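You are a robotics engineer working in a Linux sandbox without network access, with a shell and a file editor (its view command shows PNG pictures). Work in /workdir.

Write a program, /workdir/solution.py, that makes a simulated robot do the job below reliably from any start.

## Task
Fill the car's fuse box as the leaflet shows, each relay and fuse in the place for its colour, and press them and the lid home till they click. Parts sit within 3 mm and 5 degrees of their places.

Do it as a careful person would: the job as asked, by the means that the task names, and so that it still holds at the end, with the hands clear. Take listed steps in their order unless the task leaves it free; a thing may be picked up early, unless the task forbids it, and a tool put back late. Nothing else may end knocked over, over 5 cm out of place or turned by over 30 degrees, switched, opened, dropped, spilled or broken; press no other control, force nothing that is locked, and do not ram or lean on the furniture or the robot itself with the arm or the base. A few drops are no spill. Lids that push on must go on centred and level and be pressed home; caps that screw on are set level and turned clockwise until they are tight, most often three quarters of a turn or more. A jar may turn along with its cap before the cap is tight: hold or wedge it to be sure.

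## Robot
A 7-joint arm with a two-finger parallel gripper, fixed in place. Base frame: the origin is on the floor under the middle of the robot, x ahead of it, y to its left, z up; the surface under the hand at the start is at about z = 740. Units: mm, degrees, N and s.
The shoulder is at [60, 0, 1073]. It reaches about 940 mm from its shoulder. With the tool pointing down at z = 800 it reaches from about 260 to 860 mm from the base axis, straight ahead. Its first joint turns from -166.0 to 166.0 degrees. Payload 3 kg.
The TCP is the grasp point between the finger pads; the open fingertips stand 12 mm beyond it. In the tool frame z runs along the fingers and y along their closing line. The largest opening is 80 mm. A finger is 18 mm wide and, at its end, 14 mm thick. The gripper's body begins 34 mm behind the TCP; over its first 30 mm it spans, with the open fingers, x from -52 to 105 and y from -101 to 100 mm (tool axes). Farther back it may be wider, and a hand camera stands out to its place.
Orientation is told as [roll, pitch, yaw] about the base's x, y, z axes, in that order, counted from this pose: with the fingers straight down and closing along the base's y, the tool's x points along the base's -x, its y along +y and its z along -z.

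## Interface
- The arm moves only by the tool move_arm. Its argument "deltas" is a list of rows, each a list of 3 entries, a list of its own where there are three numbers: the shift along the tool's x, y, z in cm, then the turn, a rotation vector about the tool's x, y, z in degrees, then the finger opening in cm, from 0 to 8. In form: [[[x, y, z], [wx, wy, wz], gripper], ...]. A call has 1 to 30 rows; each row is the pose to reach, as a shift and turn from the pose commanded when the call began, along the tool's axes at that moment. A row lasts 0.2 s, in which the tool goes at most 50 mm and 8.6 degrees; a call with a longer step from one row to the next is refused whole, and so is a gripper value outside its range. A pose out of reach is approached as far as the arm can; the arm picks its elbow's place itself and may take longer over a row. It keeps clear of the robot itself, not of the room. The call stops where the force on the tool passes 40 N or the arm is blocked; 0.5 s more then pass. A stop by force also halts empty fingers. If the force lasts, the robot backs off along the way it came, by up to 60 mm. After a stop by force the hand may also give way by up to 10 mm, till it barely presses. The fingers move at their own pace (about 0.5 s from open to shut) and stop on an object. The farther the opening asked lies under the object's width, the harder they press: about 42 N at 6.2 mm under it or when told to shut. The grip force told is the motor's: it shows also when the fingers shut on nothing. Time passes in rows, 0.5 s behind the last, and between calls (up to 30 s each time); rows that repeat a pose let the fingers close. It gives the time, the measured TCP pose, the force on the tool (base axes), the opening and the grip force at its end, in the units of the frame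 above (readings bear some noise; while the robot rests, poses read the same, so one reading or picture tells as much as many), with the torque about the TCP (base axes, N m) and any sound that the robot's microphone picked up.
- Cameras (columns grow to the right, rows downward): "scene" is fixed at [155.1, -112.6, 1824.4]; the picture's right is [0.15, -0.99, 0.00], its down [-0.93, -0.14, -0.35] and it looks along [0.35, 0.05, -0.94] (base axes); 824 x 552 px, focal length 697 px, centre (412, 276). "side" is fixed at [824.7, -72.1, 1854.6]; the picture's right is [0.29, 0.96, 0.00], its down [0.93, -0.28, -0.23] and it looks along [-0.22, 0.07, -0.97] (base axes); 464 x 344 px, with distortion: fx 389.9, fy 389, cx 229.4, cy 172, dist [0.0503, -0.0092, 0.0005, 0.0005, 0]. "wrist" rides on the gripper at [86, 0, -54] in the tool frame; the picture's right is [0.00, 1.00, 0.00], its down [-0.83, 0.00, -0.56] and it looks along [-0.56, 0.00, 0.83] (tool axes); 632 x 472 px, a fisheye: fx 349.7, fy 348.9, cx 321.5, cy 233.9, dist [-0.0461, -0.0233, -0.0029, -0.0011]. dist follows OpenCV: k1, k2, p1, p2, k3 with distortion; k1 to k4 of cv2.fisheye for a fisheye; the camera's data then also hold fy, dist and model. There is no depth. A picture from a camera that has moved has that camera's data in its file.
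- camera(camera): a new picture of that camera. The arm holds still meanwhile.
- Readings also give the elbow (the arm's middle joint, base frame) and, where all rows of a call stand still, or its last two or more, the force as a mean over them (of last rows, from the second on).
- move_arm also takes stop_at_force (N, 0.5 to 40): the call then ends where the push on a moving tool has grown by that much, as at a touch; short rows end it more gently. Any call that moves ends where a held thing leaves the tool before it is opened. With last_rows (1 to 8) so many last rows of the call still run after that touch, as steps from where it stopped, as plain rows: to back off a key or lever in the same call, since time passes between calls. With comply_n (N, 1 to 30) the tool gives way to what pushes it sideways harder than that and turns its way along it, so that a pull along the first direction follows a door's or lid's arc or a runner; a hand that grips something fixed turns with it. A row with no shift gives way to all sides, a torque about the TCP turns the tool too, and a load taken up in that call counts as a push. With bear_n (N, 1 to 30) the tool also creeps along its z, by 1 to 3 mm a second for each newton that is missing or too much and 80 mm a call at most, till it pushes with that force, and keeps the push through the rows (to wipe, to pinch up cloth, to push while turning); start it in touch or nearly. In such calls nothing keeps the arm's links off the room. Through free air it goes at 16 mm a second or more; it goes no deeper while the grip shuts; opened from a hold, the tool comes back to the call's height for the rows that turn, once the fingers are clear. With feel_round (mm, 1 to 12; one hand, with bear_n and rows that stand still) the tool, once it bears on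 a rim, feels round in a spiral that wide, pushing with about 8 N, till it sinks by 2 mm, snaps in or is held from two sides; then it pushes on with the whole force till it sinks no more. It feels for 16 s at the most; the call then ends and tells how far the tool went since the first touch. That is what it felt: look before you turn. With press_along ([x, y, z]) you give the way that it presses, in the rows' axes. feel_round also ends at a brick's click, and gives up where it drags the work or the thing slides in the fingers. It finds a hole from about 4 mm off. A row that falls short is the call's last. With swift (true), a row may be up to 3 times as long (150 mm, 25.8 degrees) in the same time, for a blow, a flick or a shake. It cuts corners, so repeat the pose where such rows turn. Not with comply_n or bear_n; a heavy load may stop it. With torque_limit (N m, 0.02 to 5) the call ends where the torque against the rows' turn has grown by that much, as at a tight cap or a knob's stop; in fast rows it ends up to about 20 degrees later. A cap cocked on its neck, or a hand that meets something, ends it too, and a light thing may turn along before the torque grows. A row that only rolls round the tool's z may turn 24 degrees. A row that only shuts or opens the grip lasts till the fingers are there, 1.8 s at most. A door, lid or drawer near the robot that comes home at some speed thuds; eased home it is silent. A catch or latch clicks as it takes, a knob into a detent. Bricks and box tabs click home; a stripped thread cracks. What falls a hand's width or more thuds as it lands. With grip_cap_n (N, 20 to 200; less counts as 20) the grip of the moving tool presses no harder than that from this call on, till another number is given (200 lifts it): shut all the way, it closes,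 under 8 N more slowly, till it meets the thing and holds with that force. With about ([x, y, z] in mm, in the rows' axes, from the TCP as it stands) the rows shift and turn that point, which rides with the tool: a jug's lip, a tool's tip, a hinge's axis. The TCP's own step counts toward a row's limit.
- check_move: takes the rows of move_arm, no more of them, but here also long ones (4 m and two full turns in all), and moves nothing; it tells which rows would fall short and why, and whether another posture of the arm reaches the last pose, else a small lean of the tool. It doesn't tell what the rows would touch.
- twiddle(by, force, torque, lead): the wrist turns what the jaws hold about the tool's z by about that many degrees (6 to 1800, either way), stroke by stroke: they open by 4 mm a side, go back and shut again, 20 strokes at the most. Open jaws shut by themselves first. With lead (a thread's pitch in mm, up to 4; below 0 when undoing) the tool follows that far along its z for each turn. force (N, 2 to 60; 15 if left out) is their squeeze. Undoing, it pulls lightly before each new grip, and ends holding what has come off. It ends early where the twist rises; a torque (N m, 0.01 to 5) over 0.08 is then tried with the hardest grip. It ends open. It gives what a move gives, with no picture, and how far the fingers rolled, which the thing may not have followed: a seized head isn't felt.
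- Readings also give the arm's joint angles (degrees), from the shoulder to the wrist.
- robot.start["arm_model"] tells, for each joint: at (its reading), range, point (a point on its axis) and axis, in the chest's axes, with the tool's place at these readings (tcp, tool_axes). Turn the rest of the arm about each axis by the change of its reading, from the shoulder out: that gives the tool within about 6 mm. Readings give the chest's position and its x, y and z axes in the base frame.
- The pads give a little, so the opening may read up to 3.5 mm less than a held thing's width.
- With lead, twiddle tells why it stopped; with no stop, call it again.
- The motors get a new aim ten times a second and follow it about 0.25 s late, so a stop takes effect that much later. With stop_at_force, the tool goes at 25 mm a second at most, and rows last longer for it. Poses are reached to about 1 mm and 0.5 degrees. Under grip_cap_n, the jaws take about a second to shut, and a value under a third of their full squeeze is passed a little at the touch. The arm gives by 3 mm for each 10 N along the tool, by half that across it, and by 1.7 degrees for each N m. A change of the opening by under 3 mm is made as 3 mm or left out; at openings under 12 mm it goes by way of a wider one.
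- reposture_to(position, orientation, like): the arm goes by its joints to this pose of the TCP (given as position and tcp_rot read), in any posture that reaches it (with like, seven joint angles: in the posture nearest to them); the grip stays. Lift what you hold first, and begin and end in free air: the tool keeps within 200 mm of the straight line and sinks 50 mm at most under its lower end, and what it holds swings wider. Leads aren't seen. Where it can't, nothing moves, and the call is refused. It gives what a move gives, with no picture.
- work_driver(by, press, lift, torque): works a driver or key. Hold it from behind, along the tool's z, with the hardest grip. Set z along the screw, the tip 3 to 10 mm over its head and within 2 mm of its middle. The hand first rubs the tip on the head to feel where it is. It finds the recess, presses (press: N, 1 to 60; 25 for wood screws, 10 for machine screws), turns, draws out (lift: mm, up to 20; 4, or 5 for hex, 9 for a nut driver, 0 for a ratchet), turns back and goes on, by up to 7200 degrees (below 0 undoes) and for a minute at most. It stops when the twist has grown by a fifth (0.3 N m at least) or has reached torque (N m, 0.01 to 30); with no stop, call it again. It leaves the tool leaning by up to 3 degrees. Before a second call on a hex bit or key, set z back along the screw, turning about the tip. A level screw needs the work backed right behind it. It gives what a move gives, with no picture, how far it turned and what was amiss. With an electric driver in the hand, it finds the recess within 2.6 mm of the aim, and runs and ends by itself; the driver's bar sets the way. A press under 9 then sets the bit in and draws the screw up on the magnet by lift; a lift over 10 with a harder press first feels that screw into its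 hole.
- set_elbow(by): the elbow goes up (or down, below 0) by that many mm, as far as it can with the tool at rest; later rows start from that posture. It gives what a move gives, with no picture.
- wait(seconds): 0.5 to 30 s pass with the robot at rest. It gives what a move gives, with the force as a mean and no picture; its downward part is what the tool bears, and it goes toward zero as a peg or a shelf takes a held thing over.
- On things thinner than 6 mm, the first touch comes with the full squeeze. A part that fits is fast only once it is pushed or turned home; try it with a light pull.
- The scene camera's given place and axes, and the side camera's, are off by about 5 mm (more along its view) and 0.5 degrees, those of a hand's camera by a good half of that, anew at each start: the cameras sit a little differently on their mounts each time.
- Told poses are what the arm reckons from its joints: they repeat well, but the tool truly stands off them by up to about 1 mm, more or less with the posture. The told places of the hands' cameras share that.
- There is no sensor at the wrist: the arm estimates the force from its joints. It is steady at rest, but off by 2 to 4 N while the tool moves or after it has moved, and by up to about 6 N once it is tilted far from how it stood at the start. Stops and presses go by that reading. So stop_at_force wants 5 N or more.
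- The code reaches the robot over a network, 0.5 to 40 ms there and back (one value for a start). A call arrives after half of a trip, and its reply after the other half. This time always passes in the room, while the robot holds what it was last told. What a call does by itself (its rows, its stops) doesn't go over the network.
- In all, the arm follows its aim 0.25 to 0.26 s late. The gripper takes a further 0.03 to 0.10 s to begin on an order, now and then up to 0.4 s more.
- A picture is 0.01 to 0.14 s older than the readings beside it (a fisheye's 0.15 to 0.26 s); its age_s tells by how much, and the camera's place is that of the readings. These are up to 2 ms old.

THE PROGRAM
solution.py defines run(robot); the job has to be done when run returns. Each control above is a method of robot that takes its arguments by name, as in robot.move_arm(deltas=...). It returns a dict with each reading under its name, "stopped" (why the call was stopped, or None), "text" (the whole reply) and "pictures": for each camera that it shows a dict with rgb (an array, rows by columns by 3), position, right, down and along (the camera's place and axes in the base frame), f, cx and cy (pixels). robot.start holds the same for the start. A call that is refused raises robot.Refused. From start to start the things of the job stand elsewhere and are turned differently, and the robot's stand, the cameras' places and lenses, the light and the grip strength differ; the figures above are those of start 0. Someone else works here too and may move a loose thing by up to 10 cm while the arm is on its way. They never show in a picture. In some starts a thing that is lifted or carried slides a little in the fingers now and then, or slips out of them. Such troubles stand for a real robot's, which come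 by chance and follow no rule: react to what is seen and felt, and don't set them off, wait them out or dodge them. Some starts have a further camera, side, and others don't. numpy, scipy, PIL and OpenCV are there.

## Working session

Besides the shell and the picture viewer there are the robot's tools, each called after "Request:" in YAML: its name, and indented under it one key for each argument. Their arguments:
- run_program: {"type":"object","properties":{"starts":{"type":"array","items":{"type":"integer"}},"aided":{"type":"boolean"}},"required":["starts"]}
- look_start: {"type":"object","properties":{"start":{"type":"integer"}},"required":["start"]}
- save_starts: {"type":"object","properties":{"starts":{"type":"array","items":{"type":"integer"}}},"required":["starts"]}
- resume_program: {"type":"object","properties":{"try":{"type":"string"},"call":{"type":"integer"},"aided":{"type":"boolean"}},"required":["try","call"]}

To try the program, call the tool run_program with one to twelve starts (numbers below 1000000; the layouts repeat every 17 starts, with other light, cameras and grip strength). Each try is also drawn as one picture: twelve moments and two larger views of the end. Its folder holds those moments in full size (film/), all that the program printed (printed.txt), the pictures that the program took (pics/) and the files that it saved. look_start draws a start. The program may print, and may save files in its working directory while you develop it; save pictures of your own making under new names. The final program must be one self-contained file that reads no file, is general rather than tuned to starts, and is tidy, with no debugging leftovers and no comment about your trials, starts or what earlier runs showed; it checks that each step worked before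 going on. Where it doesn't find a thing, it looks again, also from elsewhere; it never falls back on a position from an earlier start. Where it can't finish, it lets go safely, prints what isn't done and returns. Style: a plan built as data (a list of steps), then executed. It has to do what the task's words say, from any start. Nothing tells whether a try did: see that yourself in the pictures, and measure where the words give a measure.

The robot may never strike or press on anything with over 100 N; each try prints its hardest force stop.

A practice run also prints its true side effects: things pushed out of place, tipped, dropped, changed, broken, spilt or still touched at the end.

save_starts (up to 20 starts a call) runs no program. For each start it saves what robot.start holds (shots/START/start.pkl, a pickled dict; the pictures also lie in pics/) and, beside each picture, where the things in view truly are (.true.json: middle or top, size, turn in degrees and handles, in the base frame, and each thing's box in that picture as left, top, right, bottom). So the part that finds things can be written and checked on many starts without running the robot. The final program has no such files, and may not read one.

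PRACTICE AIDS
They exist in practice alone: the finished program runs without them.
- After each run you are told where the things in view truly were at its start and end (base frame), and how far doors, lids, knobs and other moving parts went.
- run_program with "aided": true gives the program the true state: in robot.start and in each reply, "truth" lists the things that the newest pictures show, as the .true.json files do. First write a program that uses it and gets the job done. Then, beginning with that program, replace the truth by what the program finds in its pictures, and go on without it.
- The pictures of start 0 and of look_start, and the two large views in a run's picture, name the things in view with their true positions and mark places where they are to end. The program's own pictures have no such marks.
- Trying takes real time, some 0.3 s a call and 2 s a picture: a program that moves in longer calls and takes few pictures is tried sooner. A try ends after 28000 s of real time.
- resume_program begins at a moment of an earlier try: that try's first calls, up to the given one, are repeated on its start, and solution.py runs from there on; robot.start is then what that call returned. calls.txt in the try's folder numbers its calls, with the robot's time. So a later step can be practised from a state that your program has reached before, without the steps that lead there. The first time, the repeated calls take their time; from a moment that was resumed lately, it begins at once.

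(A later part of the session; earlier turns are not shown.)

```bash
cd /workdir; cat src/80_job.py
```

```text
# ---------------------------------------------------------------- the job

# Rounded edges make a held part seem farther from the camera than it is (mm), and the pockets'
# inner edges make the box seem shifted toward the row that the camera is over (per mm off its middle).
PART_BIAS, POCKET_BIAS = 0.8, 0.02


def squeezed(item, pose, width):
    """Where a thing comes to lie in the tool frame as the fingers close on it down to this width."""
    body = corners(*HANDLE) if item.name == "lid" else item.kind.corners
    axis = np.argmax(np.abs(pose.R[1]))
    askew = np.cross(pose.R[:, axis] * np.sign(pose.R[1, axis]), [0, 1, 0])
    turns = spin(np.outer(np.linspace(1, 0, 21), np.degrees(np.arcsin(norm(askew))) * unit(askew))) @ pose.R
    spans = turns[:, 1] @ body.T
    k = np.argmin(np.abs(np.ptp(spans, axis=1) - width - 0.8) + 0.02 * np.arange(21))
    middle = pose.apply(body.mean(axis=0)) if item.name == "lid" else pose.p
    place = middle - turns[k] @ pose.inverse().apply(middle)
    place[1] = -(spans[k].max() + spans[k].min()) / 2
    return Pose(place, turns[k])


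class Job:
    """The moves that handle things. Each step is called again until it says that it is done."""

    def __init__(self, robot, parts):
        self.arm = Arm(robot)
        self.scene = Scene(self.arm, parts)
        self.in_work = None
        self.stale = True

    # ---- small moves

    def study(self, target, plan, height=170.0):
        """Two pictures of a target: one from aside, then one between the open fingers over the planned grasp."""
        scene = self.scene
        self.arm.grip(56)
        if plan is None:
            first = scene.look_close(target, [], height)
            return [first, scene.look_close(target, [first.hand], height)]
        above = within_reach(plan.hand.shifted(50 * upward(plan.hand.R)).backed(25))
        first = scene.look_close(target, [above], height)
        with scene.trying(plan.hand):
            scene.travel(above)
        return [first, scene.look()]

    def line_up(self, goal):
        if norm(goal.p - self.arm.aim.p) > 70 or norm(turn_between(self.arm.aim.R, goal.R)) > 10:
            self.scene.travel(goal)
        else:
            self.scene.move(straight(self.arm.aim, goal, 15))
        self.arm.settle(goal)

    def ease(self, goal):
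        """Come gently onto the goal; gives how far above it the hand met something.

        The force is only an estimate, so a touch counts once it has been felt twice at the same height."""
        arm, short = self.arm, np.inf
        aim = Pose(goal.p + arm.aim.p - arm.pose.p, arm.aim.R @ arm.pose.R.T @ goal.R)
        for force in (8, 9, 10, 11):
            if arm.line(aim, 2.0, stop_at_force=force):
                return 0.0
            if self.scene.held is not None and arm.width < 5:
                raise Setback(f"the {self.scene.held.name} has slipped out")
            before, short = short, max(0.01, arm.pose.p[2] - goal.p[2])
            log("  touch", force, short, arm.force)
            if before - short < 2 or short < 1:
                break
        return short

    def lower(self, goal, distance=30.0):
        self.line_up(goal.shifted(distance * upward(goal.R)))
        return self.ease(goal)

    def rise(self, distance=35.0):
        aim = self.arm.aim
        self.scene.move(straight(aim, within_reach(aim.shifted(distance * upward(aim.R))), 8))

    def close_on(self, item, opening, force):
        arm, scene = self.arm, self.scene
        arm.grip(0, force)
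        log("  width", arm.width, arm.force)
        if arm.width < 5:
            arm.grip(opening)
            if item is scene.lid:
                raise Moved("the fingers missed the lid")
            item.lost = True
            scene.barren.append((item.name, item.pose.p))
            raise Setback(f"the fingers missed the {item.name}")
        scene.held, scene.in_hand = item, squeezed(item, arm.pose.inverse() @ item.pose, arm.width)

    def lift(self, item, opening):
        """Rise with the held thing; a part that stood outside the slots goes back down if its stand comes along."""
        arm, scene = self.arm, self.scene
        start = arm.pose
        self.rise()
        astray = item is not scene.lid and abs(item.pose.R[2, 2]) > 0.5 and not at_slot(item, scene.standing)
        if astray and scene.stand_has_risen(item, arm.pose.p - start.p):
            self.ease(start)
            self.let_go(opening)
            raise Setback(f"the {item.name} is stuck in its stand")

    def take(self, item, grasp):
        """Close the hand on a part or the lid and lift it."""
        self.arm.grip(grasp.opening)
        with self.scene.trying(grasp.hand):
            short = self.lower(grasp.hand)
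            log("take", item.name, grasp.force, grasp.cost, np.array(hand_angles(grasp.hand.R)).round(),
                "short", short, "off", self.arm.pose.p - grasp.hand.p, "width", grasp.width)
            if short > 2.5:
                raise Setback(f"the hand met something beside the {item.name}")
            self.close_on(item, grasp.opening, grasp.force)
            self.lift(item, grasp.opening)

    def let_go(self, opening):
        scene = self.scene
        scene.held.pose = self.arm.pose @ scene.in_hand
        scene.held = None
        self.arm.grip(opening)
        self.rise()

    def bottomed(self):
        """Whether it is the fingertips that bear on the box rather than the held part."""
        tips = Relief.fingers(self.arm.pose, self.arm.width)
        return self.scene.held is not self.scene.lid and tips[:, 2].min() < BOX_TOP + 1.0

    def regrip(self):
        """Take a part that stands in its pocket a little higher."""
        arm, scene = self.arm, self.scene
        arm.line(Pose(arm.pose.p + 0.5 * UP, arm.aim.R), 2.0)
        place = arm.pose @ scene.in_hand
        arm.grip(arm.width + 7)
        arm.line(arm.aim.shifted(3 * UP), 1.5)
        arm.grip(0)
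        scene.in_hand = arm.pose.inverse() @ place
        log("  regrip", arm.width)

    def press(self, home, lead_in):
        """Push the held thing down to its home, working it round if it catches; True once it has clicked."""
        arm, start = self.arm, self.arm.aim
        if self.ease(home.shifted(lead_in * UP)) > 0.5:
            log("  met", arm.pose.p - home.p, arm.force)
            self.scene.move(straight(arm.aim, start, 6))
            return False
        arm.settle(home.shifted(lead_in * UP))
        heard, idle = len(arm.sounds), arm.force[2]
        down = -(UP + 0.2 * level(azimuth(home.p)))

        def clicked():
            return any("snap" in sound or "click" in sound for sound in arm.sounds[heard:])

        def hopeful():
            return not clicked() and arm.width > 5 and norm((arm.pose.p - home.p)[:2]) < 3.0

        def push(limit):
            while hopeful() and (force := arm.force[2] - idle) < limit and arm.aim.p[2] > home.p[2] - 19:
                way = down if force > 4 else 0.2 * (home.p - arm.pose.p) * [1, 1, 0] - UP
                step = np.clip(0.3 * (limit + 3 - force), 1.2, 2.4) * way
                if not arm.line(arm.aim.shifted(step), 1.2):
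                    break
                log("    push", arm.pose.p - home.p, arm.force)

        push(23)
        for radius, limit in ((1.5, 28), (2.8, 32)):
            if hopeful() and self.bottomed():
                self.regrip()
                push(23)
            if hopeful():
                middle = arm.aim.shifted(-4.5 * down)
                arm.follow([middle] + [middle.shifted(radius * level(angle)) for angle in range(0, 391, 30)] + [middle])
                push(limit)
        log("  press", arm.pose.p - home.p, arm.force, arm.width, arm.sounds[heard:], arm.reading["stopped"])
        if clicked():
            arm.line(arm.aim.shifted(1.5 * down), 1.0)
        arm.line(Pose(arm.pose.p + 0.5 * UP, arm.aim.R), 2.0)
        if not clicked():
            self.scene.move(straight(arm.aim, start, 4))
        return clicked()

    def put_down(self):
        """Set the held part down on the bare table, however it lies in the fingers."""
        arm, scene = self.arm, self.scene
        hand = plan_free_spot(arm.aim.p, scene.relief(), arm.width + 14, scene.failures)
        if hand is None:
            raise Moved("there is no free place on the table")
        scene.travel(hand.shifted(55 * UP))
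        self.lower(hand, 45)
        log("put down", arm.pose.p)
        self.let_go(arm.width + 14)

    def recover(self):
        """After a setback: get clear, and note whether the held thing has been lost."""
        arm, scene = self.arm, self.scene
        if scene.held is not None:
            arm.grip(0, arm.squeeze)
        if scene.held is not None and arm.width < 5:
            item, scene.held = scene.held, None
            item.pose = arm.pose @ scene.in_hand
            if item is scene.lid:
                self.stale = True
            else:
                item.pose = Pose(np.append(item.pose.p[:2], ground(item.pose.p, scene.supports) + 8), item.pose.R)
                item.slips += 1
                item.lost = True
        if arm.aim.p[2] < 900:
            arm.line(within_reach(arm.aim.shifted(35 * upward(arm.aim.R))), 8)
        if scene.held is None:
            arm.grip(max(arm.opening, 50))

    # ---- parts

    def seats(self, kind, pocket):
        """The two ways round in which a part sits in a pocket, in the box's frame."""
        return [Pose(np.array([*pocket, kind.seat - TABLE]), turn("z", yaw)) for yaw in (0, 180)]

    def plan_for(self, part, pocket):
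        """The best next move for a loose part: take it by the head, lift it anyhow or drag it."""
        relief = self.scene.relief(without=part)
        if pry := plan_pry(part, relief, self.scene.standing):
            return pry
        seats = [self.scene.box.pose @ seat for seat in self.seats(part.kind, pocket)]
        head = plan_head_grasp(part, relief, seats, self.scene.failures)
        if head and head.cost < 3.0:
            return head
        lift = plan_lift(part, relief, self.scene.failures)
        drag = None if lift and lift.cost < 1.5 or part.drags > 5 else plan_drag(part, relief, self.scene.failures)
        plans = [replace(plan, cost=plan.cost + extra)
                 for plan, extra in ((head, -2.0), (lift, 0.0), (drag, 0.4 + 1.5 * part.drags)) if plan]
        return min(plans, key=lambda plan: plan.cost, default=None)

    def pick(self, part, pocket):
        scene = self.scene
        if part.lost:
            scene.hunt(part)
        scene.locate(part, self.study(part.pose.p, self.plan_for(part, pocket)))
        plan = self.plan_for(part, pocket)
        if plan is None:
            raise Stuck(f"there is no way to get at the {part.name}")
        {Grasp: self.take, Drag: self.drag, Pry: self.pry}[type(plan)](part, plan)

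    def drag(self, part, plan):
        arm = self.arm
        arm.grip(0)
        self.scene.failures.append(plan.hand)
        part.drags += 1
        short = self.lower(plan.hand.shifted(-11 * UP))
        log("drag", part.name, plan.cost, plan.shift, np.array(hand_angles(plan.hand.R)).round(), "short", short)
        if 0 < short < 17:
            start = arm.aim.shifted(-3 * UP)
            arm.line(start, 1.0)
            sink = max(0.0, part.pose.p[2] - part.kind.half[0] - TABLE) if abs(part.pose.R[2, 0]) > 0.7 else 0.0
            arm.line(start.shifted(plan.shift - min(sink, 4) * UP), 2.2, stop_at_force=14)
            log("  dragged", arm.pose.p - start.p, arm.force, arm.reading["stopped"])
            part.pose = part.pose.shifted(0.9 * (arm.pose.p - start.p) * [1, 1, 0])
        self.rise()
        arm.grip(50)

    def pry(self, part, plan):
        """Lever a jammed part up, slowly so that it does not slide in the pads; keep it if it comes free."""
        arm = self.arm
        arm.grip(plan.opening)
        short = self.lower(plan.hand.shifted(-9 * UP))
        log("pry", part.name, part.pose.p, plan.cost, "short", short, arm.force)
        if abs(short - 9) > 3:
            raise Setback(f"the fingertips did not land beside the {part.name}")
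        start = arm.aim.shifted(-5.5 * UP)
        self.close_on(part, plan.opening, FIRM)
        arm.line(start, 2.0)
        fulcrum, idle = plan.fulcrum + start.p - plan.hand.p, arm.torque
        rocked = arm.follow([start.rocked(fulcrum, share * plan.rock) for share in np.linspace(0, 1, 76)])
        log("   rock", arm.pose.p - plan.hand.p, arm.force, idle, arm.torque, dot(arm.torque - idle, unit(plan.rock)), arm.width)
        if rocked and plan.depth < 8 and abs(dot(arm.torque - idle, unit(plan.rock))) < 0.52:
            return self.lift(part, plan.opening)
        start, back = Pose(arm.pose.p, arm.aim.R), arm.aim.R @ turn_between(arm.aim.R, start.R)
        arm.follow([start.rocked(start.p - 22 * UP, share * back) for share in np.linspace(0, 1, 27)])
        self.let_go(plan.opening)

    def lay(self, part):
        """Set the held part down on the lid, from where the hand can take it by the head."""
        arm, scene = self.arm, self.scene

        def plan():
            relief, rests = scene.relief(), scene.lid.pose @ berths(part.kind)
            costs = berth_costs(rests, relief, scene.failures)
            return plan_lay(part.kind, scene.in_hand, arm.width, rests, costs, relief)

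        if release := plan():
            scene.travel(release.hand.shifted(45 * UP))
            scene.check_things([scene.measure_held()], scene.lid.pose.p)
            release = plan()
        if release is None:
            return self.put_down()
        self.lower(release.hand, 16)
        log("lay", part.name, release.cost, np.array(hand_angles(release.hand.R)).round(), "short", arm.pose.p[2] - release.hand.p[2])
        self.let_go(release.opening)

    def insert(self, part, pocket):
        """Push the held part into its pocket, or lay it down if the hand holds it the wrong way for that."""
        arm, scene = self.arm, self.scene
        seats = self.seats(part.kind, pocket)
        clear = BOX_TOP + 7 - (part.kind.seat - part.kind.tip)
        offset = 0.8 * level(137.0 * part.misses) * (part.misses > 1)

        def way_in():
            homes = [scene.box.pose @ seat for seat in seats]
            return plan_seating(part.kind, scene.in_hand, arm.width, homes, scene.relief())

        def home(box):
            seat = box @ seats[way]
            hand = Pose(seat.p, turn("z", seat.yaw)) @ scene.in_hand.inverse()
            return hand.shifted(-PART_BIAS * level(hand.yaw) - POCKET_BIAS * pocket[1] * box.R[:, 1] + offset)

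        if abs(np.ptp(scene.in_hand.apply(part.kind.corners)[:, 1]) - arm.width - 1) > 4:
            return self.put_down()
        if (way := way_in()) is not None:
            scene.inspect(home(scene.box.pose).shifted((clear + 25) * UP))
        if (way := way_in()) is None:
            return self.lay(part)
        scene.travel(home(scene.box.pose).shifted((clear + 12) * UP))
        self.line_up(home(scene.box.pose).shifted(clear * UP))
        view = scene.look()
        goal = home(scene.sight_box(view))
        if scene.has_slid(view):
            raise Setback(f"the {part.name} has slid in the fingers")
        self.line_up(goal.shifted(clear * UP))
        log("insert", part.name, np.array(hand_angles(goal.R)).round(), goal.p)
        if not self.press(goal, 12.0):
            part.misses += 1
            if part.misses % 2 == 0:
                self.put_down()
            raise Setback(f"the {part.name} did not click")
        self.let_go(arm.width + 8)
        scene.seated[part] = seats[way]

    # ---- the steps

    def fit(self, kind, colour, pocket):
        scene = self.scene
        if scene.held is not None:
            self.insert(scene.held, pocket)
        else:
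            if self.in_work is None or self.in_work.pose is None:
                found = [part for part in scene.loose if (part.kind, part.colour) == (kind, colour) and part.pose]
                if not found:
                    raise Missing(f"no {colour} {kind.name} is to be seen")
                self.in_work = min(found, key=lambda part: getattr(self.plan_for(part, pocket), "cost", np.inf))
            self.pick(self.in_work, pocket)
        if self.in_work in scene.seated:
            self.in_work = None
            return True
        return False

    def take_lid(self):
        scene = self.scene

        def plan():
            grasp = plan_lid_grasp(scene.lid, scene.relief(), scene.failures)
            if grasp is None:
                raise Missing("the lid's handle is out of reach")
            return grasp

        views = self.study(scene.lid.pose.apply(LID_HEIGHT * UP), plan(), 200.0)
        scene.check_things(views, scene.lid.pose.p)
        scene.lid.pose, quality = fit_shape(LID, scene.lid.pose, views, ANYHOW, (3, 2, 1.2))
        log("lid", quality, scene.lid.pose.p, scene.lid.pose.R[2])
        if quality < 0.24:
            raise Moved("the lid is not where it was")
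        self.take(scene.lid, plan())

    def park_lid(self):
        scene = self.scene
        if scene.held is None:
            self.take_lid()

        def plan():
            parts = [part for part in scene.loose if part.pose]
            hand = plan_station(scene.box, parts, scene.relief(), scene.in_hand, scene.failures)
            if hand is None:
                raise Moved("there is no free place for the lid")
            return hand

        scene.measure_held()
        hand = plan()
        station = hand @ scene.in_hand
        scene.travel(hand.shifted(30 * UP))
        scene.measure_held()
        hand = station @ scene.in_hand.inverse()
        short = self.lower(hand.shifted(-3 * UP), 20)
        log("park", station.p, station.yaw, "short", short)
        if short > 8:
            scene.failures.append(hand)
            raise Setback("the lid met something where it was to stand")
        self.let_go(30)
        scene.lid.pose = flat_pose(*scene.lid.pose.p[:2], scene.lid.pose.yaw)
        return True

    def close_lid(self):
        arm, scene = self.arm, self.scene
        if scene.held is None:
            self.take_lid()
        box = scene.box.pose
        for attempt in range(5):
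            lids = stack([flat_pose(*box.p[:2], box.yaw + flip, box.p[2] + LID_SEAT) for flip in (0, 180)])
            homes = lids @ scene.in_hand.inverse()
            home = homes[np.argmin(strain(homes) + 0.001 * np.abs(posture(homes).angles[:, 4]))]
            above = home.shifted(48 * UP)
            settled = attempt and norm(above.p - arm.pose.p) < 2.5 and norm(turn_between(arm.pose.R, above.R)) < 1.5
            if not attempt:
                scene.travel(above.shifted(10 * UP))
            self.line_up(above)
            if settled:
                break
            box = scene.sight_box(scene.measure_held())
        log("close", home.p)
        if not self.press(home, 10.0):
            raise Setback("the lid did not click")
        self.let_go(30)
        return True

    def withdraw(self):
        self.arm.grip(80)
        self.rise(120)
        return True

    def empty_hand(self):
        if self.scene.held is not None:
            self.park_lid() if self.scene.held is self.scene.lid else self.put_down()
        return True

    def carry_out(self, step):
        """Work at a step through its setbacks; gives what stood in its way, or None once it is done."""
        self.in_work, setbacks, in_a_row = self.scene.held, [], 0
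        for part in self.scene.loose:
            part.drags = 0
        for _ in range(40):
            try:
                if self.stale:
                    if self.scene.held is not None and self.scene.held is self.scene.lid:
                        self.park_lid()
                    self.scene.survey()
                    self.stale = False
                if step.action(self, *step.arguments):
                    return None
                in_a_row = 0
            except (Setback, self.arm.robot.Refused, ValueError) as setback:
                log("!!!!!", setback, self.arm.pose.p, self.arm.force, self.arm.elbow_drift)
                log(*([] if isinstance(setback, Setback) else [__import__("traceback").format_exc()]))
                setbacks.append(setback)
                in_a_row += 1
                self.stale |= isinstance(setback, Moved) or in_a_row % 4 == 0
                self.recover()
                if len(setbacks) > 12 or sum(isinstance(other, Stuck) for other in setbacks) > 1:
                    return str(setback)
        return "the moves made no headway"


@dataclass(frozen=True)
class Step:
    """One step of the plan; those of the same stage may be taken in any order."""
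    stage: int
    title: str
    action: object
    arguments: tuple = ()


RELAYS = ["white", "black", "blue", "black", "green"]
FUSES = ["blue", "orange", "yellow", "green", "yellow", "red", "green", "orange"]
FILLING = ([(RELAY, colour, pocket) for colour, pocket in zip(RELAYS, RELAY_POCKETS)]
           + [(FUSE, colour, pocket) for colour, pocket in zip(FUSES, FUSE_POCKETS)])
PLAN = ([Step(0, "stand the lid on the table as a rest", Job.park_lid)]
        + [Step(1 if kind is RELAY else 2, f"press the {colour} {kind.name} home", Job.fit, (kind, colour, pocket))
           for kind, colour, pocket in FILLING]
        + [Step(3, "press the lid home", Job.close_lid), Step(4, "take the hand away", Job.withdraw)])
GIVING_UP = [Step(0, "set down what the hand holds", Job.empty_hand), PLAN[-1]]


def run(robot):
    """Go through the plan; a step that fails is put off once to the end of its stage."""
    job = Job(robot, [Part(kind, colour) for kind, colour, _ in FILLING])
    todo, put_off = list(PLAN), set()
    while todo:
        step = todo[0]
        log("=====", step.title)
        trouble = job.carry_out(step)
        if trouble is None:
            todo.pop(0)
        elif any([job.carry_out(other) for other in GIVING_UP]) or step in put_off:
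            print(f"Cannot {step.title}: {trouble}.")
            print("Not done: " + "; ".join(other.title for other in todo) + ".")
            return
        else:
            put_off.add(step)
            todo.sort(key=lambda other: (other.stage, other is step))
    print("Done.")
```

```bash
cd /workdir; cat src/70_scene.py
```

```text
# ---------------------------------------------------------------- keeping track of the table

SURVEY = ((480, (-28, 0, 28)), (680, (36, 12, -12, -36)), (400, (-55, -25, 25, 55)))


class Scene:
    """What is known of the things on the table, and the moves that only serve to see them."""

    def __init__(self, arm, parts):
        self.arm = arm
        self.parts = parts
        self.seated = {}
        self.things = {}
        self.mount = Pose(np.zeros(3), np.eye(3))
        self.wood = self.around = None
        self.held = self.in_hand = None
        self.failures = []
        self.barren = []
        self.berth = 14.0
        self.alarms = 0
        self.asides = cycle((0, 40, -40))

    @property
    def box(self):
        return self.things["box"]

    @property
    def lid(self):
        return self.things["lid"]

    @property
    def standing(self):
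        return [thing for thing in self.things.values() if thing is not self.held]

    @property
    def supports(self):
        """Whatever a loose part may lie on or hide behind."""
        return self.standing + [Thing(part.name, part.kind.body, self.box.pose @ seat)
                                for part, seat in self.seated.items()]

    @property
    def loose(self):
        return [part for part in self.parts if part not in self.seated and part is not self.held]

    def relief(self, without=None):
        for part, seat in self.seated.items():
            part.pose = self.box.pose @ seat
        return Relief(self.around, [item for item in list(self.things.values()) + self.parts
                                    if item not in (without, self.held) and item.pose is not None])

    def load(self):
        """Points of the held thing in the tool frame."""
        if self.held is None:
            return np.zeros((0, 3))
        return self.in_hand.apply(np.vstack([surface(low, high, 20) for low, high in self.held.blocks]))

    def move(self, poses, **options):
        if not self.arm.follow(poses, **options):
            raise Setback(f"the arm stopped on its way ({self.arm.reading['stopped'] or 'out of reach'})")
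        if self.held is not None and self.arm.width < 5:
            raise Setback(f"the {self.held.name} has slipped out")

    @contextmanager
    def trying(self, hand):
        """Shun this pose of the hand from now on if the moves with it go wrong."""
        try:
            yield
        except Setback:
            self.failures.append(hand)
            raise

    def travel(self, goal, relief=None):
        """Swing over to the goal, as high above the things and as far from the walls as need be."""
        arm = self.arm
        path = sweep(arm.aim, goal)
        if self.around is not None:
            relief = relief or self.relief()
            gaps = self.around.wall_gaps(relief.bulk(path, arm.width, self.load()))
            for outward, gap in zip(self.around.outward, gaps.T):
                path = path.shifted(-ramp(np.maximum(0, self.berth + 14 - gap), 14)[:, None] * outward)
            lack = np.maximum(0, self.berth - relief.room(relief.bulk(path, arm.width, self.load())))
            path = path.shifted((ramp(path.p[:, 2] + lack, 14) - path.p[:, 2])[:, None] * UP)
        path = within_reach(path)
        poses = straight(arm.aim, path[0], 18) if norm(path.p[0] - arm.aim.p) > 0.5 else []
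        for k in range(1, len(path.p)):
            poses += straight(path[k - 1], path[k], 46)
        if norm(path.p[-1] - goal.p) > 0.1:
            poses += straight(path[-1], goal, 12)
        arm.raise_elbow()
        try:
            with self.trying(goal):
                self.move(poses)
        except Setback:
            self.berth = min(self.berth + 12, 50)
            raise
        arm.raise_elbow()

    def look(self):
        self.move([self.arm.aim])
        view = View(self.arm.robot.camera(camera="wrist")["pictures"]["wrist"], self.arm.pose, self.arm.width)
        view.camera = view.told @ self.mount
        return view

    def look_down(self, place, yaw):
        """A picture from high above with this place of the table near its middle."""
        goal = within_reach(Pose(np.append((place - 50 * level(yaw))[:2], 1030.0), hand_turn(yaw)))
        if self.arm.aim.p[2] < 1000 and self.around is None:
            self.move(straight(self.arm.aim, within_reach(Pose(np.append(self.arm.aim.p[:2], 1030.0), self.arm.aim.R))))
        if self.around is not None:
            goal = goal.shifted(-np.maximum(0, 40 - self.around.wall_gaps(Relief.body(goal))) @ self.around.outward)
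        self.travel(goal)
        return self.look()

    def look_close(self, target, hands, height=170.0):
        """A picture of the target from nearby, from another side than these hands see it from."""
        relief = self.relief()
        goal = plan_view(target, self.arm.aim, relief, self.arm.width, self.load(), self.standing,
                         [hand.apply(CAMERA_ON_HAND) for hand in hands], height, self.failures)
        if goal is None:
            return self.look_down(target, azimuth(target))
        self.travel(goal, relief)
        return self.look()

    def first_bearing(self):
        """The direction in which to look for the box."""
        if "box" in self.things:
            return azimuth(self.box.pose.p)
        bearing = azimuth(self.arm.aim.p)
        views = [View(self.arm.robot.camera(camera="scene")["pictures"]["scene"])]
        pose, quality = search_shape(BOX, views, SHOULDER + 450 * level(bearing), 560)
        return azimuth(pose.p) if quality > 0.4 else bearing

    def look_round(self, places, aside):
        """Pictures of these places from above, beginning at the nearer end of the row."""
        backward = bool(azimuth(self.arm.aim.p) > azimuth(np.mean(places, axis=0)))
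        places = sorted(places, key=azimuth, reverse=backward)
        return [self.look_down(place, azimuth(place) + aside) for place in places]

    def fit_fixtures(self, views, middle):
        """The best fits of the box and the stands with their qualities, and those of them that are credible."""
        fits, found = {}, {}
        for name, shape, needed in FIXTURES:
            pose, quality = search_shape(shape, views, middle, 600, list(found.values()))
            if name in self.things and (pose is None or norm(pose.p - self.things[name].pose.p) > 140):
                near = search_shape(shape, views, self.things[name].pose.p, 140, list(found.values()))
                pose, quality = near if near[1] + 0.25 > quality else (pose, quality)
            log("found", name, pose and pose.p, pose and pose.yaw, quality)
            fits[thing := Thing(name, shape, pose)] = quality
            if quality > needed:
                found[name] = thing
        return fits, found

    def find_fixtures(self, views, rounds, middle, aside):
        """Find the box and the stands and fit the camera's mount on them by turns, until they all fit well."""
        circled, swings = [], cycle(((-55, 10, 75, 140), (140, 75, 10, -55)))
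        for wider in (True, False, True, True, False):
            if wider:
                views += self.look_round(rounds.pop(0), aside)
            fits, found = self.fit_fixtures(views, middle)
            stands = [thing.pose.p for thing in found.values()
                      if thing.shape is not BOX and all(norm(thing.pose.p - place) > 160 for place in circled)]
            for place in sorted(stands, key=lambda place: norm(place - self.arm.aim.p)):
                views += [self.look_down(place, azimuth(place) + swing + aside / 2) for swing in next(swings)]
            circled += stands
            if likely := [thing for thing, quality in fits.items() if quality > 0.24]:
                self.mount = fit_mount(likely, views, self.mount)
            log("mount", self.mount.p, turn_between(np.eye(3), self.mount.R), len(views))
            if not stands and min(fits.values()) > 0.5:
                break
        if "box" not in found:
            raise Missing("the box is nowhere to be seen")
        return found

    def find_lid(self, views, fixtures, needed):
        """The lid if it stands level anywhere, or leans on something near its last place."""
        around = Surroundings(views, self.wood, fixtures)
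        fits = [search_shape(LID, views, fixtures[0].pose.p, 650, fixtures, self.wood, around)]
        if fits[0][1] < 0.45 and "lid" in self.things:
            for _ in range(3):
                views.append(self.look_close(self.lid.pose.p, [view.hand for view in views[-2:]], 280.0))
            fits.append(search_leaning_lid(self.lid.pose, views, fixtures, Relief(around, fixtures)))
        pose, quality = max(fits, key=lambda fit: fit[1])
        log("found lid", pose and pose.p, pose and pose.yaw, pose and pose.R[2], [round(q, 2) for _, q in fits])
        return Thing("lid", LID, pose) if quality > needed else None

    def survey(self):
        """Look over the whole table afresh."""
        if self.held is None:
            self.arm.grip(80)
        bearing, aside = self.first_bearing(), next(self.asides)
        rounds = [[SHOULDER + r * level(bearing + swing) for swing in swings] for r, swings in SURVEY]
        views = []
        found = self.find_fixtures(views, rounds, SHOULDER + 580 * level(bearing), aside)
        fixtures, middle = list(found.values()), found["box"].pose.p
        self.wood = wood_colour(views, middle)
        while not (lid := self.find_lid(views, fixtures, 0.45 if rounds else 0.3)):
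            if not rounds:
                raise Missing("the lid is nowhere to be seen")
            views += self.look_round(rounds.pop(0), aside)
        self.things = {**found, "lid": lid}
        self.around = Surroundings(views, self.wood, self.standing)
        for part in self.loose:
            part.pose, part.score = None, 0.0
        self.search(self.loose, views, middle, 620)
        if missing := [part for part in self.loose if part.score < CREDIBLE]:
            for places in rounds:
                views += self.look_round(places, aside)
            for thing in 2 * self.standing:
                views.append(self.look_close(thing.pose.p + 50 * UP, [view.hand for view in views], 200.0))
            self.search(missing, views, middle, 620)

    def search(self, wanted, views, middle, radius):
        """Find these parts in the pictures, and look closer at those that stay in doubt."""
        for closer in (True, True, False):
            known = [part for part in self.parts if part.pose is not None and part not in wanted + [self.held]]
            for part in wanted:
                part.pose, part.score = None, 0.0
            find_parts(wanted, known, views, middle, radius, self.wood, self.supports, self.around, self.barren)
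            log("search", [(part.name, part.pose and part.pose.p.round(), round(part.score, 2)) for part in wanted])
            wanted = [part for part in wanted if part.score < SURE]
            doubted = [part.pose.p for part in wanted if part.pose is not None]
            if not closer or not doubted:
                break
            for place in doubted:
                views.append(self.look_close(place, [view.hand for view in views]))

    def check_things(self, views, place):
        """Follow small shifts of the things near this place; a setback if one has gone."""
        for thing in self.standing:
            if norm((thing.pose.p - place)[:2]) < 230:
                others = [other for other in self.standing if other is not thing]
                matches = [match_edges(thing.shape, thing.pose, view, 1, others) for view in views]
                seen = sum(len(match.index) for match in matches if match)
                if seen > 60:
                    pose, quality = fit_shape(thing.shape, thing.pose, views, ON_TABLE, (4, 2, 1.2), others)
                    log("check", thing.name, seen, quality, pose.p - thing.pose.p, wrap(pose.yaw - thing.pose.yaw))
                    if quality < 0.24:
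                        raise Moved(f"the {thing.name} is not where it was")
                    thing.pose = pose

    def stand_has_risen(self, part, rise):
        """Whether a stand that was under the part fits a new picture better so risen than in its place."""
        outline = part.pose.apply(part.kind.corners)
        for thing in self.standing:
            if thing is not self.lid and ground(outline, [thing]).max() > TABLE:
                views = [self.look()]
                _, in_place = fit_shape(thing.shape, thing.pose, views, ON_TABLE, (4, 2, 1.2))
                _, risen = fit_shape(thing.shape, thing.pose.shifted(rise), views, ANYHOW, (8, 5, 3, 2, 1.2))
                log("risen?", thing.name, in_place, risen)
                if risen > in_place + 0.12:
                    return True
        return False

    def measure(self, part, views):
        """Fit the part anew in close pictures; False if they do not show it where it was."""
        search = PartSearch(part.kind, part.colour, part.pose.p, views, self.wood, self.supports)
        pose, quality = search.track(part.pose)
        log("measure", part.name, len(search.views), quality, pose.p, pose.p - part.pose.p, pose.R[2])
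        if quality < 0.45:
            return False
        part.pose = pose
        return True

    def hunt(self, part):
        """Look for a part round the place where it last was."""
        place, views = part.pose.p, []
        for _ in range(4):
            views.append(self.look_close(place, [view.hand for view in views], 260.0))
        self.check_things(views, place)
        self.search([part], views, place, 190)
        if part.score < CREDIBLE:
            self.barren.append((part.name, place))
            raise Moved(f"the {part.name} is not near its last place")

    def locate(self, part, views):
        """Bring the part and its neighbours up to date with close pictures; a setback if it has gone."""
        place = part.pose.p
        self.check_things(views, place)
        if not self.measure(part, views):
            self.hunt(part)
            if norm(part.pose.p - place) > 5:
                raise Setback(f"the {part.name} was not where it had been")
        for other in self.loose:
            if other is not part and other.pose is not None and norm(other.pose.p - place) < 60:
                self.measure(other, views)

    def fit_held(self, view):
        """The held thing's pose in the fingers, and how much better it fits than the pose known so far."""
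        seen = copy(view)
        seen.camera = view.hand.inverse() @ view.camera
        seen.clear = np.ones_like(view.clear)
        fingers = Thing("hand", Shape(hand_blocks(view.opening + 1.5), step=40), Pose(np.zeros(3), np.eye(3)))
        item, known = self.held, self.in_hand
        freedom = np.array([1.0, 0.5, 1.0, 1.0, 3.0, 1.0])
        if item is self.lid:
            guesses = [known.shifted(-slide * view.hand.R[2]) for slide in (0, -3.5, 3.5, 7, 10.5)]
            fits = [fit_shape(LID, guess, [seen], freedom, (4, 3, 2, 1.2), [fingers]) for guess in guesses]
            pose, _ = max(fits, key=lambda fit: fit[1] - 0.006 * norm(fit[0].p - known.p))
            log("  held lid", _, pose.p, pose.p - known.p, turn_between(known.R, pose.R))
            return pose, 0.0
        patch, ray = Patch(seen, known.p, item.colour, self.wood, []), unit(known.p - seen.camera.p)
        depth, across, y, tilt = choices(depth=np.arange(-6, 10.1, 2), across=np.arange(-10, 10.1, 0.7),
                                         y=np.arange(-1.5, 1.6, 0.5), tilt=np.arange(-32, 33, 4))
        trials = Pose(known.p + np.stack([depth, y, across], axis=1) @ [ray, [0, 1, 0], np.cross(ray, [0, 1, 0])],
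                      turn("y", tilt) @ known.R)
        scores = patch.score(item.kind, trials, 0) / item.kind.outline - 0.006 * np.abs(across) - 0.002 * np.abs(tilt)
        groups = [(depth == 0) & (np.abs(across) < 1.5) & (tilt == 0)] + [depth == value for value in np.unique(depth)]
        fits = [fit_shape(item.shape, trials[np.argmax(scores - ~group)], [seen], freedom, (1.2, 0.8), [fingers])
                for group in groups]
        merits = [quality - 0.012 * norm(pose.p - known.p) - 0.003 * norm(turn_between(known.R, pose.R))
                  for pose, quality in fits]
        best = int(np.argmax(merits))
        log("  held", item.name, fits[best][1], fits[best][0].p, fits[best][0].p - known.p, Rotation.from_matrix(fits[best][0].R @ known.R.T).as_rotvec(degrees=True), merits[best] - merits[0])
        return fits[best][0], merits[best] - merits[0]

    def has_slid(self, view):
        """Whether the held part has clearly left its known pose; depth alone is too uncertain to count."""
        pose, gain = self.fit_held(view)
        across = norm(np.cross(pose.p - self.in_hand.p, unit(self.in_hand.p - CAMERA_ON_HAND)))
        return gain > 0.1 and (across > 1.2 or norm(turn_between(self.in_hand.R, pose.R)) > 4)

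    def measure_held(self):
        view = self.look()
        self.in_hand, _ = self.fit_held(view)
        self.held.pose = view.hand @ self.in_hand
        return view

    def inspect(self, hand):
        """Measure the held part against the bare table, close to this pose of the hand."""
        relief = self.relief()
        self.travel(plan_backdrop(hand, self.in_hand.p, relief, self.arm.width, self.load()) or hand, relief)
        self.measure_held()

    def sight_box(self, view):
        """The box's pose as this one picture shows it, so that the camera's own errors cancel.

        Its rows of pockets fit fairly well even if it has been moved along them, so such places are tried too."""
        self.check_things([view], self.box.pose.p)
        hiding = list(self.seated) + [self.held] * (self.held is not None)

        def fit(guess):
            return fit_shape(BOX, guess, [view], np.array([2, 2, 2, 0.3, 0.3, 1]), (2, 1.2, 0.8), hiding)

        pose, quality = fit(self.box.pose)
        rival = max(fit(pose.shifted(side * shift * pose.R[:, 0]))[1] for shift in range(9, 102, 4) for side in (-1, 1))
        log("  box", quality, pose.p - self.box.pose.p, turn_between(self.box.pose.R, pose.R), "rival", rival)
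        leeway = 0.04 * self.alarms + 0.07 * (self.held is self.lid)
        if rival > quality + 0.03 + leeway or quality < 0.38 - 2 * leeway:
            self.alarms += 1
            raise Moved("the box is not where it was")
        return pose
```

```bash
cd /workdir; cat src/45_things.py src/60_space.py
```

```text
# ---------------------------------------------------------------- the things of the job

BOX_TOP = TABLE + 50
RELAY_POCKETS = [(34.0 * k, 32.0) for k in np.arange(5) - 2]
FUSE_POCKETS = [(21.0 * k, -24.0) for k in np.arange(8) - 3.5]
RELAY_SLOTS = [(50.0 * k, -75.0) for k in range(-2, 3)]
FUSE_SLOTS = list(product((-60.0, -20.0, 20.0, 60.0), (-30.0, 30.0)))

BOX = Shape([block((185, 110, 20), z=30), block((197, 122, 13), z=17), block((250, 165, 17)),
             block((241, 28, 4), z=17)],
            [block((21.6, 29.6, 0), x, y, 50) for x, y in RELAY_POCKETS]
            + [block((10.5, 30.5, 0), x, y, 50) for x, y in FUSE_POCKETS], step=5,
            holes=[(x, y, 34) for x, y in RELAY_POCKETS] + [(x, y, 32.3) for x, y in FUSE_POCKETS])
FUSE_STAND = Shape([block((170, 120, 15), z=8), block((180, 130, 8))], step=5,
                   holes=[(x, y, 10.3) for x, y in FUSE_SLOTS])
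RELAY_STAND = Shape([block((236, 44, 13), y=-75, z=8), block((245, 210, 8))],
                    [block((10.8, 22.4, 0), x, y, 21) for x, y in RELAY_SLOTS], step=5,
                    holes=[(x, y, 10) for x, y in RELAY_SLOTS])
LID_HEIGHT, LID_SEAT = 47.5, 31.0
HANDLE = block((59.5, 13.7, 17), z=LID_HEIGHT)
LID = Shape([HANDLE, block((191, 117, LID_HEIGHT))], opaque=[HANDLE])
FIXTURES = [("box", BOX, 0.3), ("fuse stand", FUSE_STAND, 0.35), ("relay stand", RELAY_STAND, 0.27)]


class Item:
    """Anything with a shape and a pose."""

    def hides(self, points, eye):
        back = self.pose.inverse()
        points, hidden = back.apply(points), False
        for low, high in self.shape.opaque:
            hidden |= entry(points, back.apply(eye) - points, low + 0.7, high - 0.7) < 1
        return hidden


@dataclass(eq=False)
class Thing(Item):
    name: str
    shape: Shape
    pose: Pose

    @property
    def blocks(self):
        return self.shape.blocks


class Kind:
    """A fuse or a relay. Its frame lies in the body's middle: x across, y along, z toward the head."""

    def __init__(self, name, body, pins, pin_size, seat):
        self.name = name
        self.half = np.array(body) / 2
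        self.tip = self.half[2] + pin_size[2]
        self.seat = seat + self.tip
        self.outline = 7 * self.half.sum()
        pin_blocks = [block(pin_size, x, y, -self.tip) for x, y in pins]
        self.look = self.half - [0.35, 0.18, 0.18]
        self.shape = Shape([(-self.look, self.look)] + pin_blocks, step=2.2, opaque=[(-self.look, self.look)])
        self.body = Shape([(-self.half, self.half)])
        self.prongs = np.min([low for low, _ in pin_blocks], 0), np.max([high for _, high in pin_blocks], 0)
        self.corners = np.vstack([corners(-self.half, self.half), corners(*self.prongs)])
        self.pins = [((x, y + side * pin_size[1] / 2, -self.half[2] - pin_size[2] * share), 2, pin_size[2] / 3)
                     for x, y in pins for side in (-1, 1) for share in (0.25, 0.5, 0.75)]
        self.pins += [((x, y, -self.tip), 1, pin_size[1]) for x, y in pins]


FUSE = Kind("fuse", (8.9, 29, 21.7), [(0, -8.2), (0, 8.2)], (0.4, 8.2, 12.7), seat=772.3)
RELAY = Kind("relay", (20, 28, 26), list(product((-3.8, 3.8), (-7.9, 7.9))), (0.4, 5, 11), seat=774)


@dataclass(eq=False)
class Part(Item):
    kind: Kind
    colour: str
    pose: Pose = None
    score: float = 0.0
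    drags: int = 0
    misses: int = 0
    slips: int = 0
    lost: bool = False

    @property
    def name(self):
        return f"{self.colour} {self.kind.name}"

    @property
    def shape(self):
        return self.kind.shape

    @property
    def blocks(self):
        return [(-self.kind.half, self.kind.half), self.kind.prongs]


# Each colour as a stretch in the plane of log(red / green) and log(blue / green), both taken
# relative to the table's wood, with the range of its log brightness.
COLOURS = {
    "blue": ((-0.27, 0.57), (-0.8, 0.9), 0.13, (-1.3, 1.0)),
    "green": ((-0.42, -0.03), (-1.05, -0.5), 0.16, (-1.8, 1.0)),
    "yellow": ((0.03, -0.55), (0.1, -1.7), 0.13, (-1.5, 1.0)),
    "orange": ((0.4, -0.4), (0.58, -1.5), 0.11, (-1.0, 1.0)),
    "red": ((0.6, 0.1), (1.4, -0.05), 0.18, (-1.5, 1.0)),
    "white": ((-0.1, 0.24), (-0.02, 0.16), 0.07, (0.0, 1.0)),
    "black": ((-0.12, 0.26), (0.1, -0.02), 0.1, (-3.0, -0.55)),
}


def tones(rgb, wood, span):
    """Chroma and log brightness of a picture, relative to the table's wood within span pixels."""
    logs = np.log(rgb / wood + 0.03).astype(np.float32)
    chroma, brightness = logs[..., [0, 2]] - logs[..., 1:2], logs.mean(axis=-1)
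    wooden = np.exp(2 * np.minimum(brightness, 0.3) - 0.5 * dot(chroma, chroma) / 0.12 ** 2)
    light = cv2.blur(wooden * brightness, (span, span)) / (cv2.blur(wooden, (span, span)) + 0.01)
    return chroma, brightness - light


def likeness(tone, colour):
    """From 0 to 1: how much these tones look like the colour."""
    (chroma, brightness), (start, end, width, (darkest, brightest)) = tone, COLOURS[colour]
    stretch, offset = np.subtract(end, start, dtype=np.float32), chroma - np.float32(start)
    rest = offset - np.clip(offset @ stretch / (stretch @ stretch), 0, 1)[..., None] * stretch
    excess = np.maximum(0, np.maximum(darkest - brightness, brightness - brightest))
    return np.exp(-0.5 * (dot(rest, rest) / width ** 2 + (excess / 0.15) ** 2))
# ---------------------------------------------------------------- room for the hand

def surface(low, high, step):
    """Points all over the faces of a block."""
    axes = [np.linspace(a, b, int(np.ceil((b - a) / step)) + 1) for a, b in zip(low, high)]
    points = np.stack(np.meshgrid(*axes), axis=-1).reshape(-1, 3)
    return points[np.any((points == low) | (points == high), axis=1)]


FINGER = np.vstack([surface(*shape, step) for shape, step in zip(hand_blocks(0)[3:6], (3.6, 7, 8))])
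BODY = np.vstack([surface(*block((64, 202, 30), z=-64), 10.5), surface(*block((64, 202, 40), z=-104), 22),
                  surface(*block((73, 80, 60), x=68.5, z=-109), 13), surface(*block((21, 70, 60), x=-42.5, z=-106), 14),
                  surface(*block((104, 104, 70), z=-174), 26), surface(*block((124, 124, 110), z=-284), 40)])
WRIST = surface(np.full(3, -70.0), np.full(3, 70.0), 47)
PAD = np.stack(np.meshgrid(np.linspace(-8, 8, 9), [0.0], np.linspace(-4.5, 11.5, 17)), axis=-1).reshape(-1, 3)


def upward(R):
    """The steepest way out from between the pads of a hand so turned."""
    return unit(UP - R[..., 1] * R[..., 2:, 1])


class Relief:
    """The height of the things on the table, each widened by a margin in millimetres."""

    def __init__(self, around, items, margins=(1, 4, 14)):
        self.around = around
        self.origin = around.grid.origin
        heights = np.full((1601, 1601), TABLE, np.float32)
        for pose, (low, high) in [(item.pose, shape) for item in items for shape in item.blocks]:
            spread = pose.apply(corners(low, high))[:, :2] - self.origin
            (x0, y0), (x1, y1) = np.clip([spread.min(axis=0), spread.max(axis=0) + 2], 0, 1600).astype(int)
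            columns, rows = np.meshgrid(np.arange(x0, x1), np.arange(y0, y1))
            above = np.dstack([columns + self.origin[0], rows + self.origin[1], np.full(rows.shape, 2000.0)])
            top = 2000 - entry(pose.inverse().apply(above), -pose.R[2], low, high)
            heights[y0:y1, x0:x1] = np.maximum(heights[y0:y1, x0:x1], top)
        self.tight, self.easy, self.wide = (cv2.dilate(heights, np.ones((2 * m + 1,) * 2, np.uint8)) for m in margins)

    def under(self, points, heights):
        cells = np.clip(np.rint(points[..., :2] - self.origin), 0, 1600).astype(np.int32)
        return heights[cells[..., 1], cells[..., 0]]

    def spacing(self, points):
        """How far these points are from the nearest thing on the table."""
        grid = self.around.grid
        taken = (self.under(grid.places, self.easy) > TABLE) | self.around.taken
        return sample(np.float32(ndimage.distance_transform_edt(~taken) * grid.cell), grid.cells(points))

    @staticmethod
    def fingers(hands, opening):
        spread = np.asarray(opening)[..., None, None] / 2 * hands.R[..., None, :, 1]
        return np.concatenate([hands.apply(FINGER) + spread, hands.apply(FINGER * [1, -1, 1]) - spread], axis=-2)

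    @staticmethod
    def body(hands):
        return np.concatenate([hands.apply(BODY), posture(hands).wrist[..., None, :] + WRIST], axis=-2)

    def gap(self, points, heights):
        """The least height of each set of points over the things."""
        return np.min(points[..., 2] - self.under(points, heights), axis=-1)

    def clutter_gap(self, points):
        """The least height of each set of points over the table and what else stands on it."""
        return np.min(points[..., 2] - self.around.height(points), axis=-1)

    def bulk(self, hands, opening, load):
        """Points all over the hands; load is points of a held thing in the tool frame."""
        return np.concatenate([self.fingers(hands, opening), self.body(hands), hands.apply(load)], axis=-2)

    def room(self, points):
        """How far each set of points could sink with a wide berth to everything."""
        return np.minimum(self.gap(points, self.wide), self.clutter_gap(points))

    def airy(self, hands, opening, load):
        """Which hands are well clear of everything."""
        points = self.bulk(hands, opening, load)
        return (self.room(points) > 12) & (self.around.off_walls(points) > 30)


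def choices(**options):
    """Every combination of the options, as one array for each."""
    return [grid.ravel() for grid in np.meshgrid(*(np.array(v, float) for v in options.values()), indexing="ij")]


def cheapest(costs, judge, batch=200, limit=8000):
    """The best result of judge, which can only add to these costs; tries the cheap entries first."""
    order, best_cost, best = np.argsort(costs)[:limit], np.inf, None
    for start in range(0, len(order), batch):
        index = order[start:start + batch]
        index = index[costs[index] < best_cost]
        if not len(index):
            break
        extra, result = judge(index)
        k = np.argmin(costs[index] + extra)
        if costs[index[k]] + extra[k] < best_cost:
            best_cost = costs[index[k]] + extra[k]
            best = result(k, best_cost)
    return best
```

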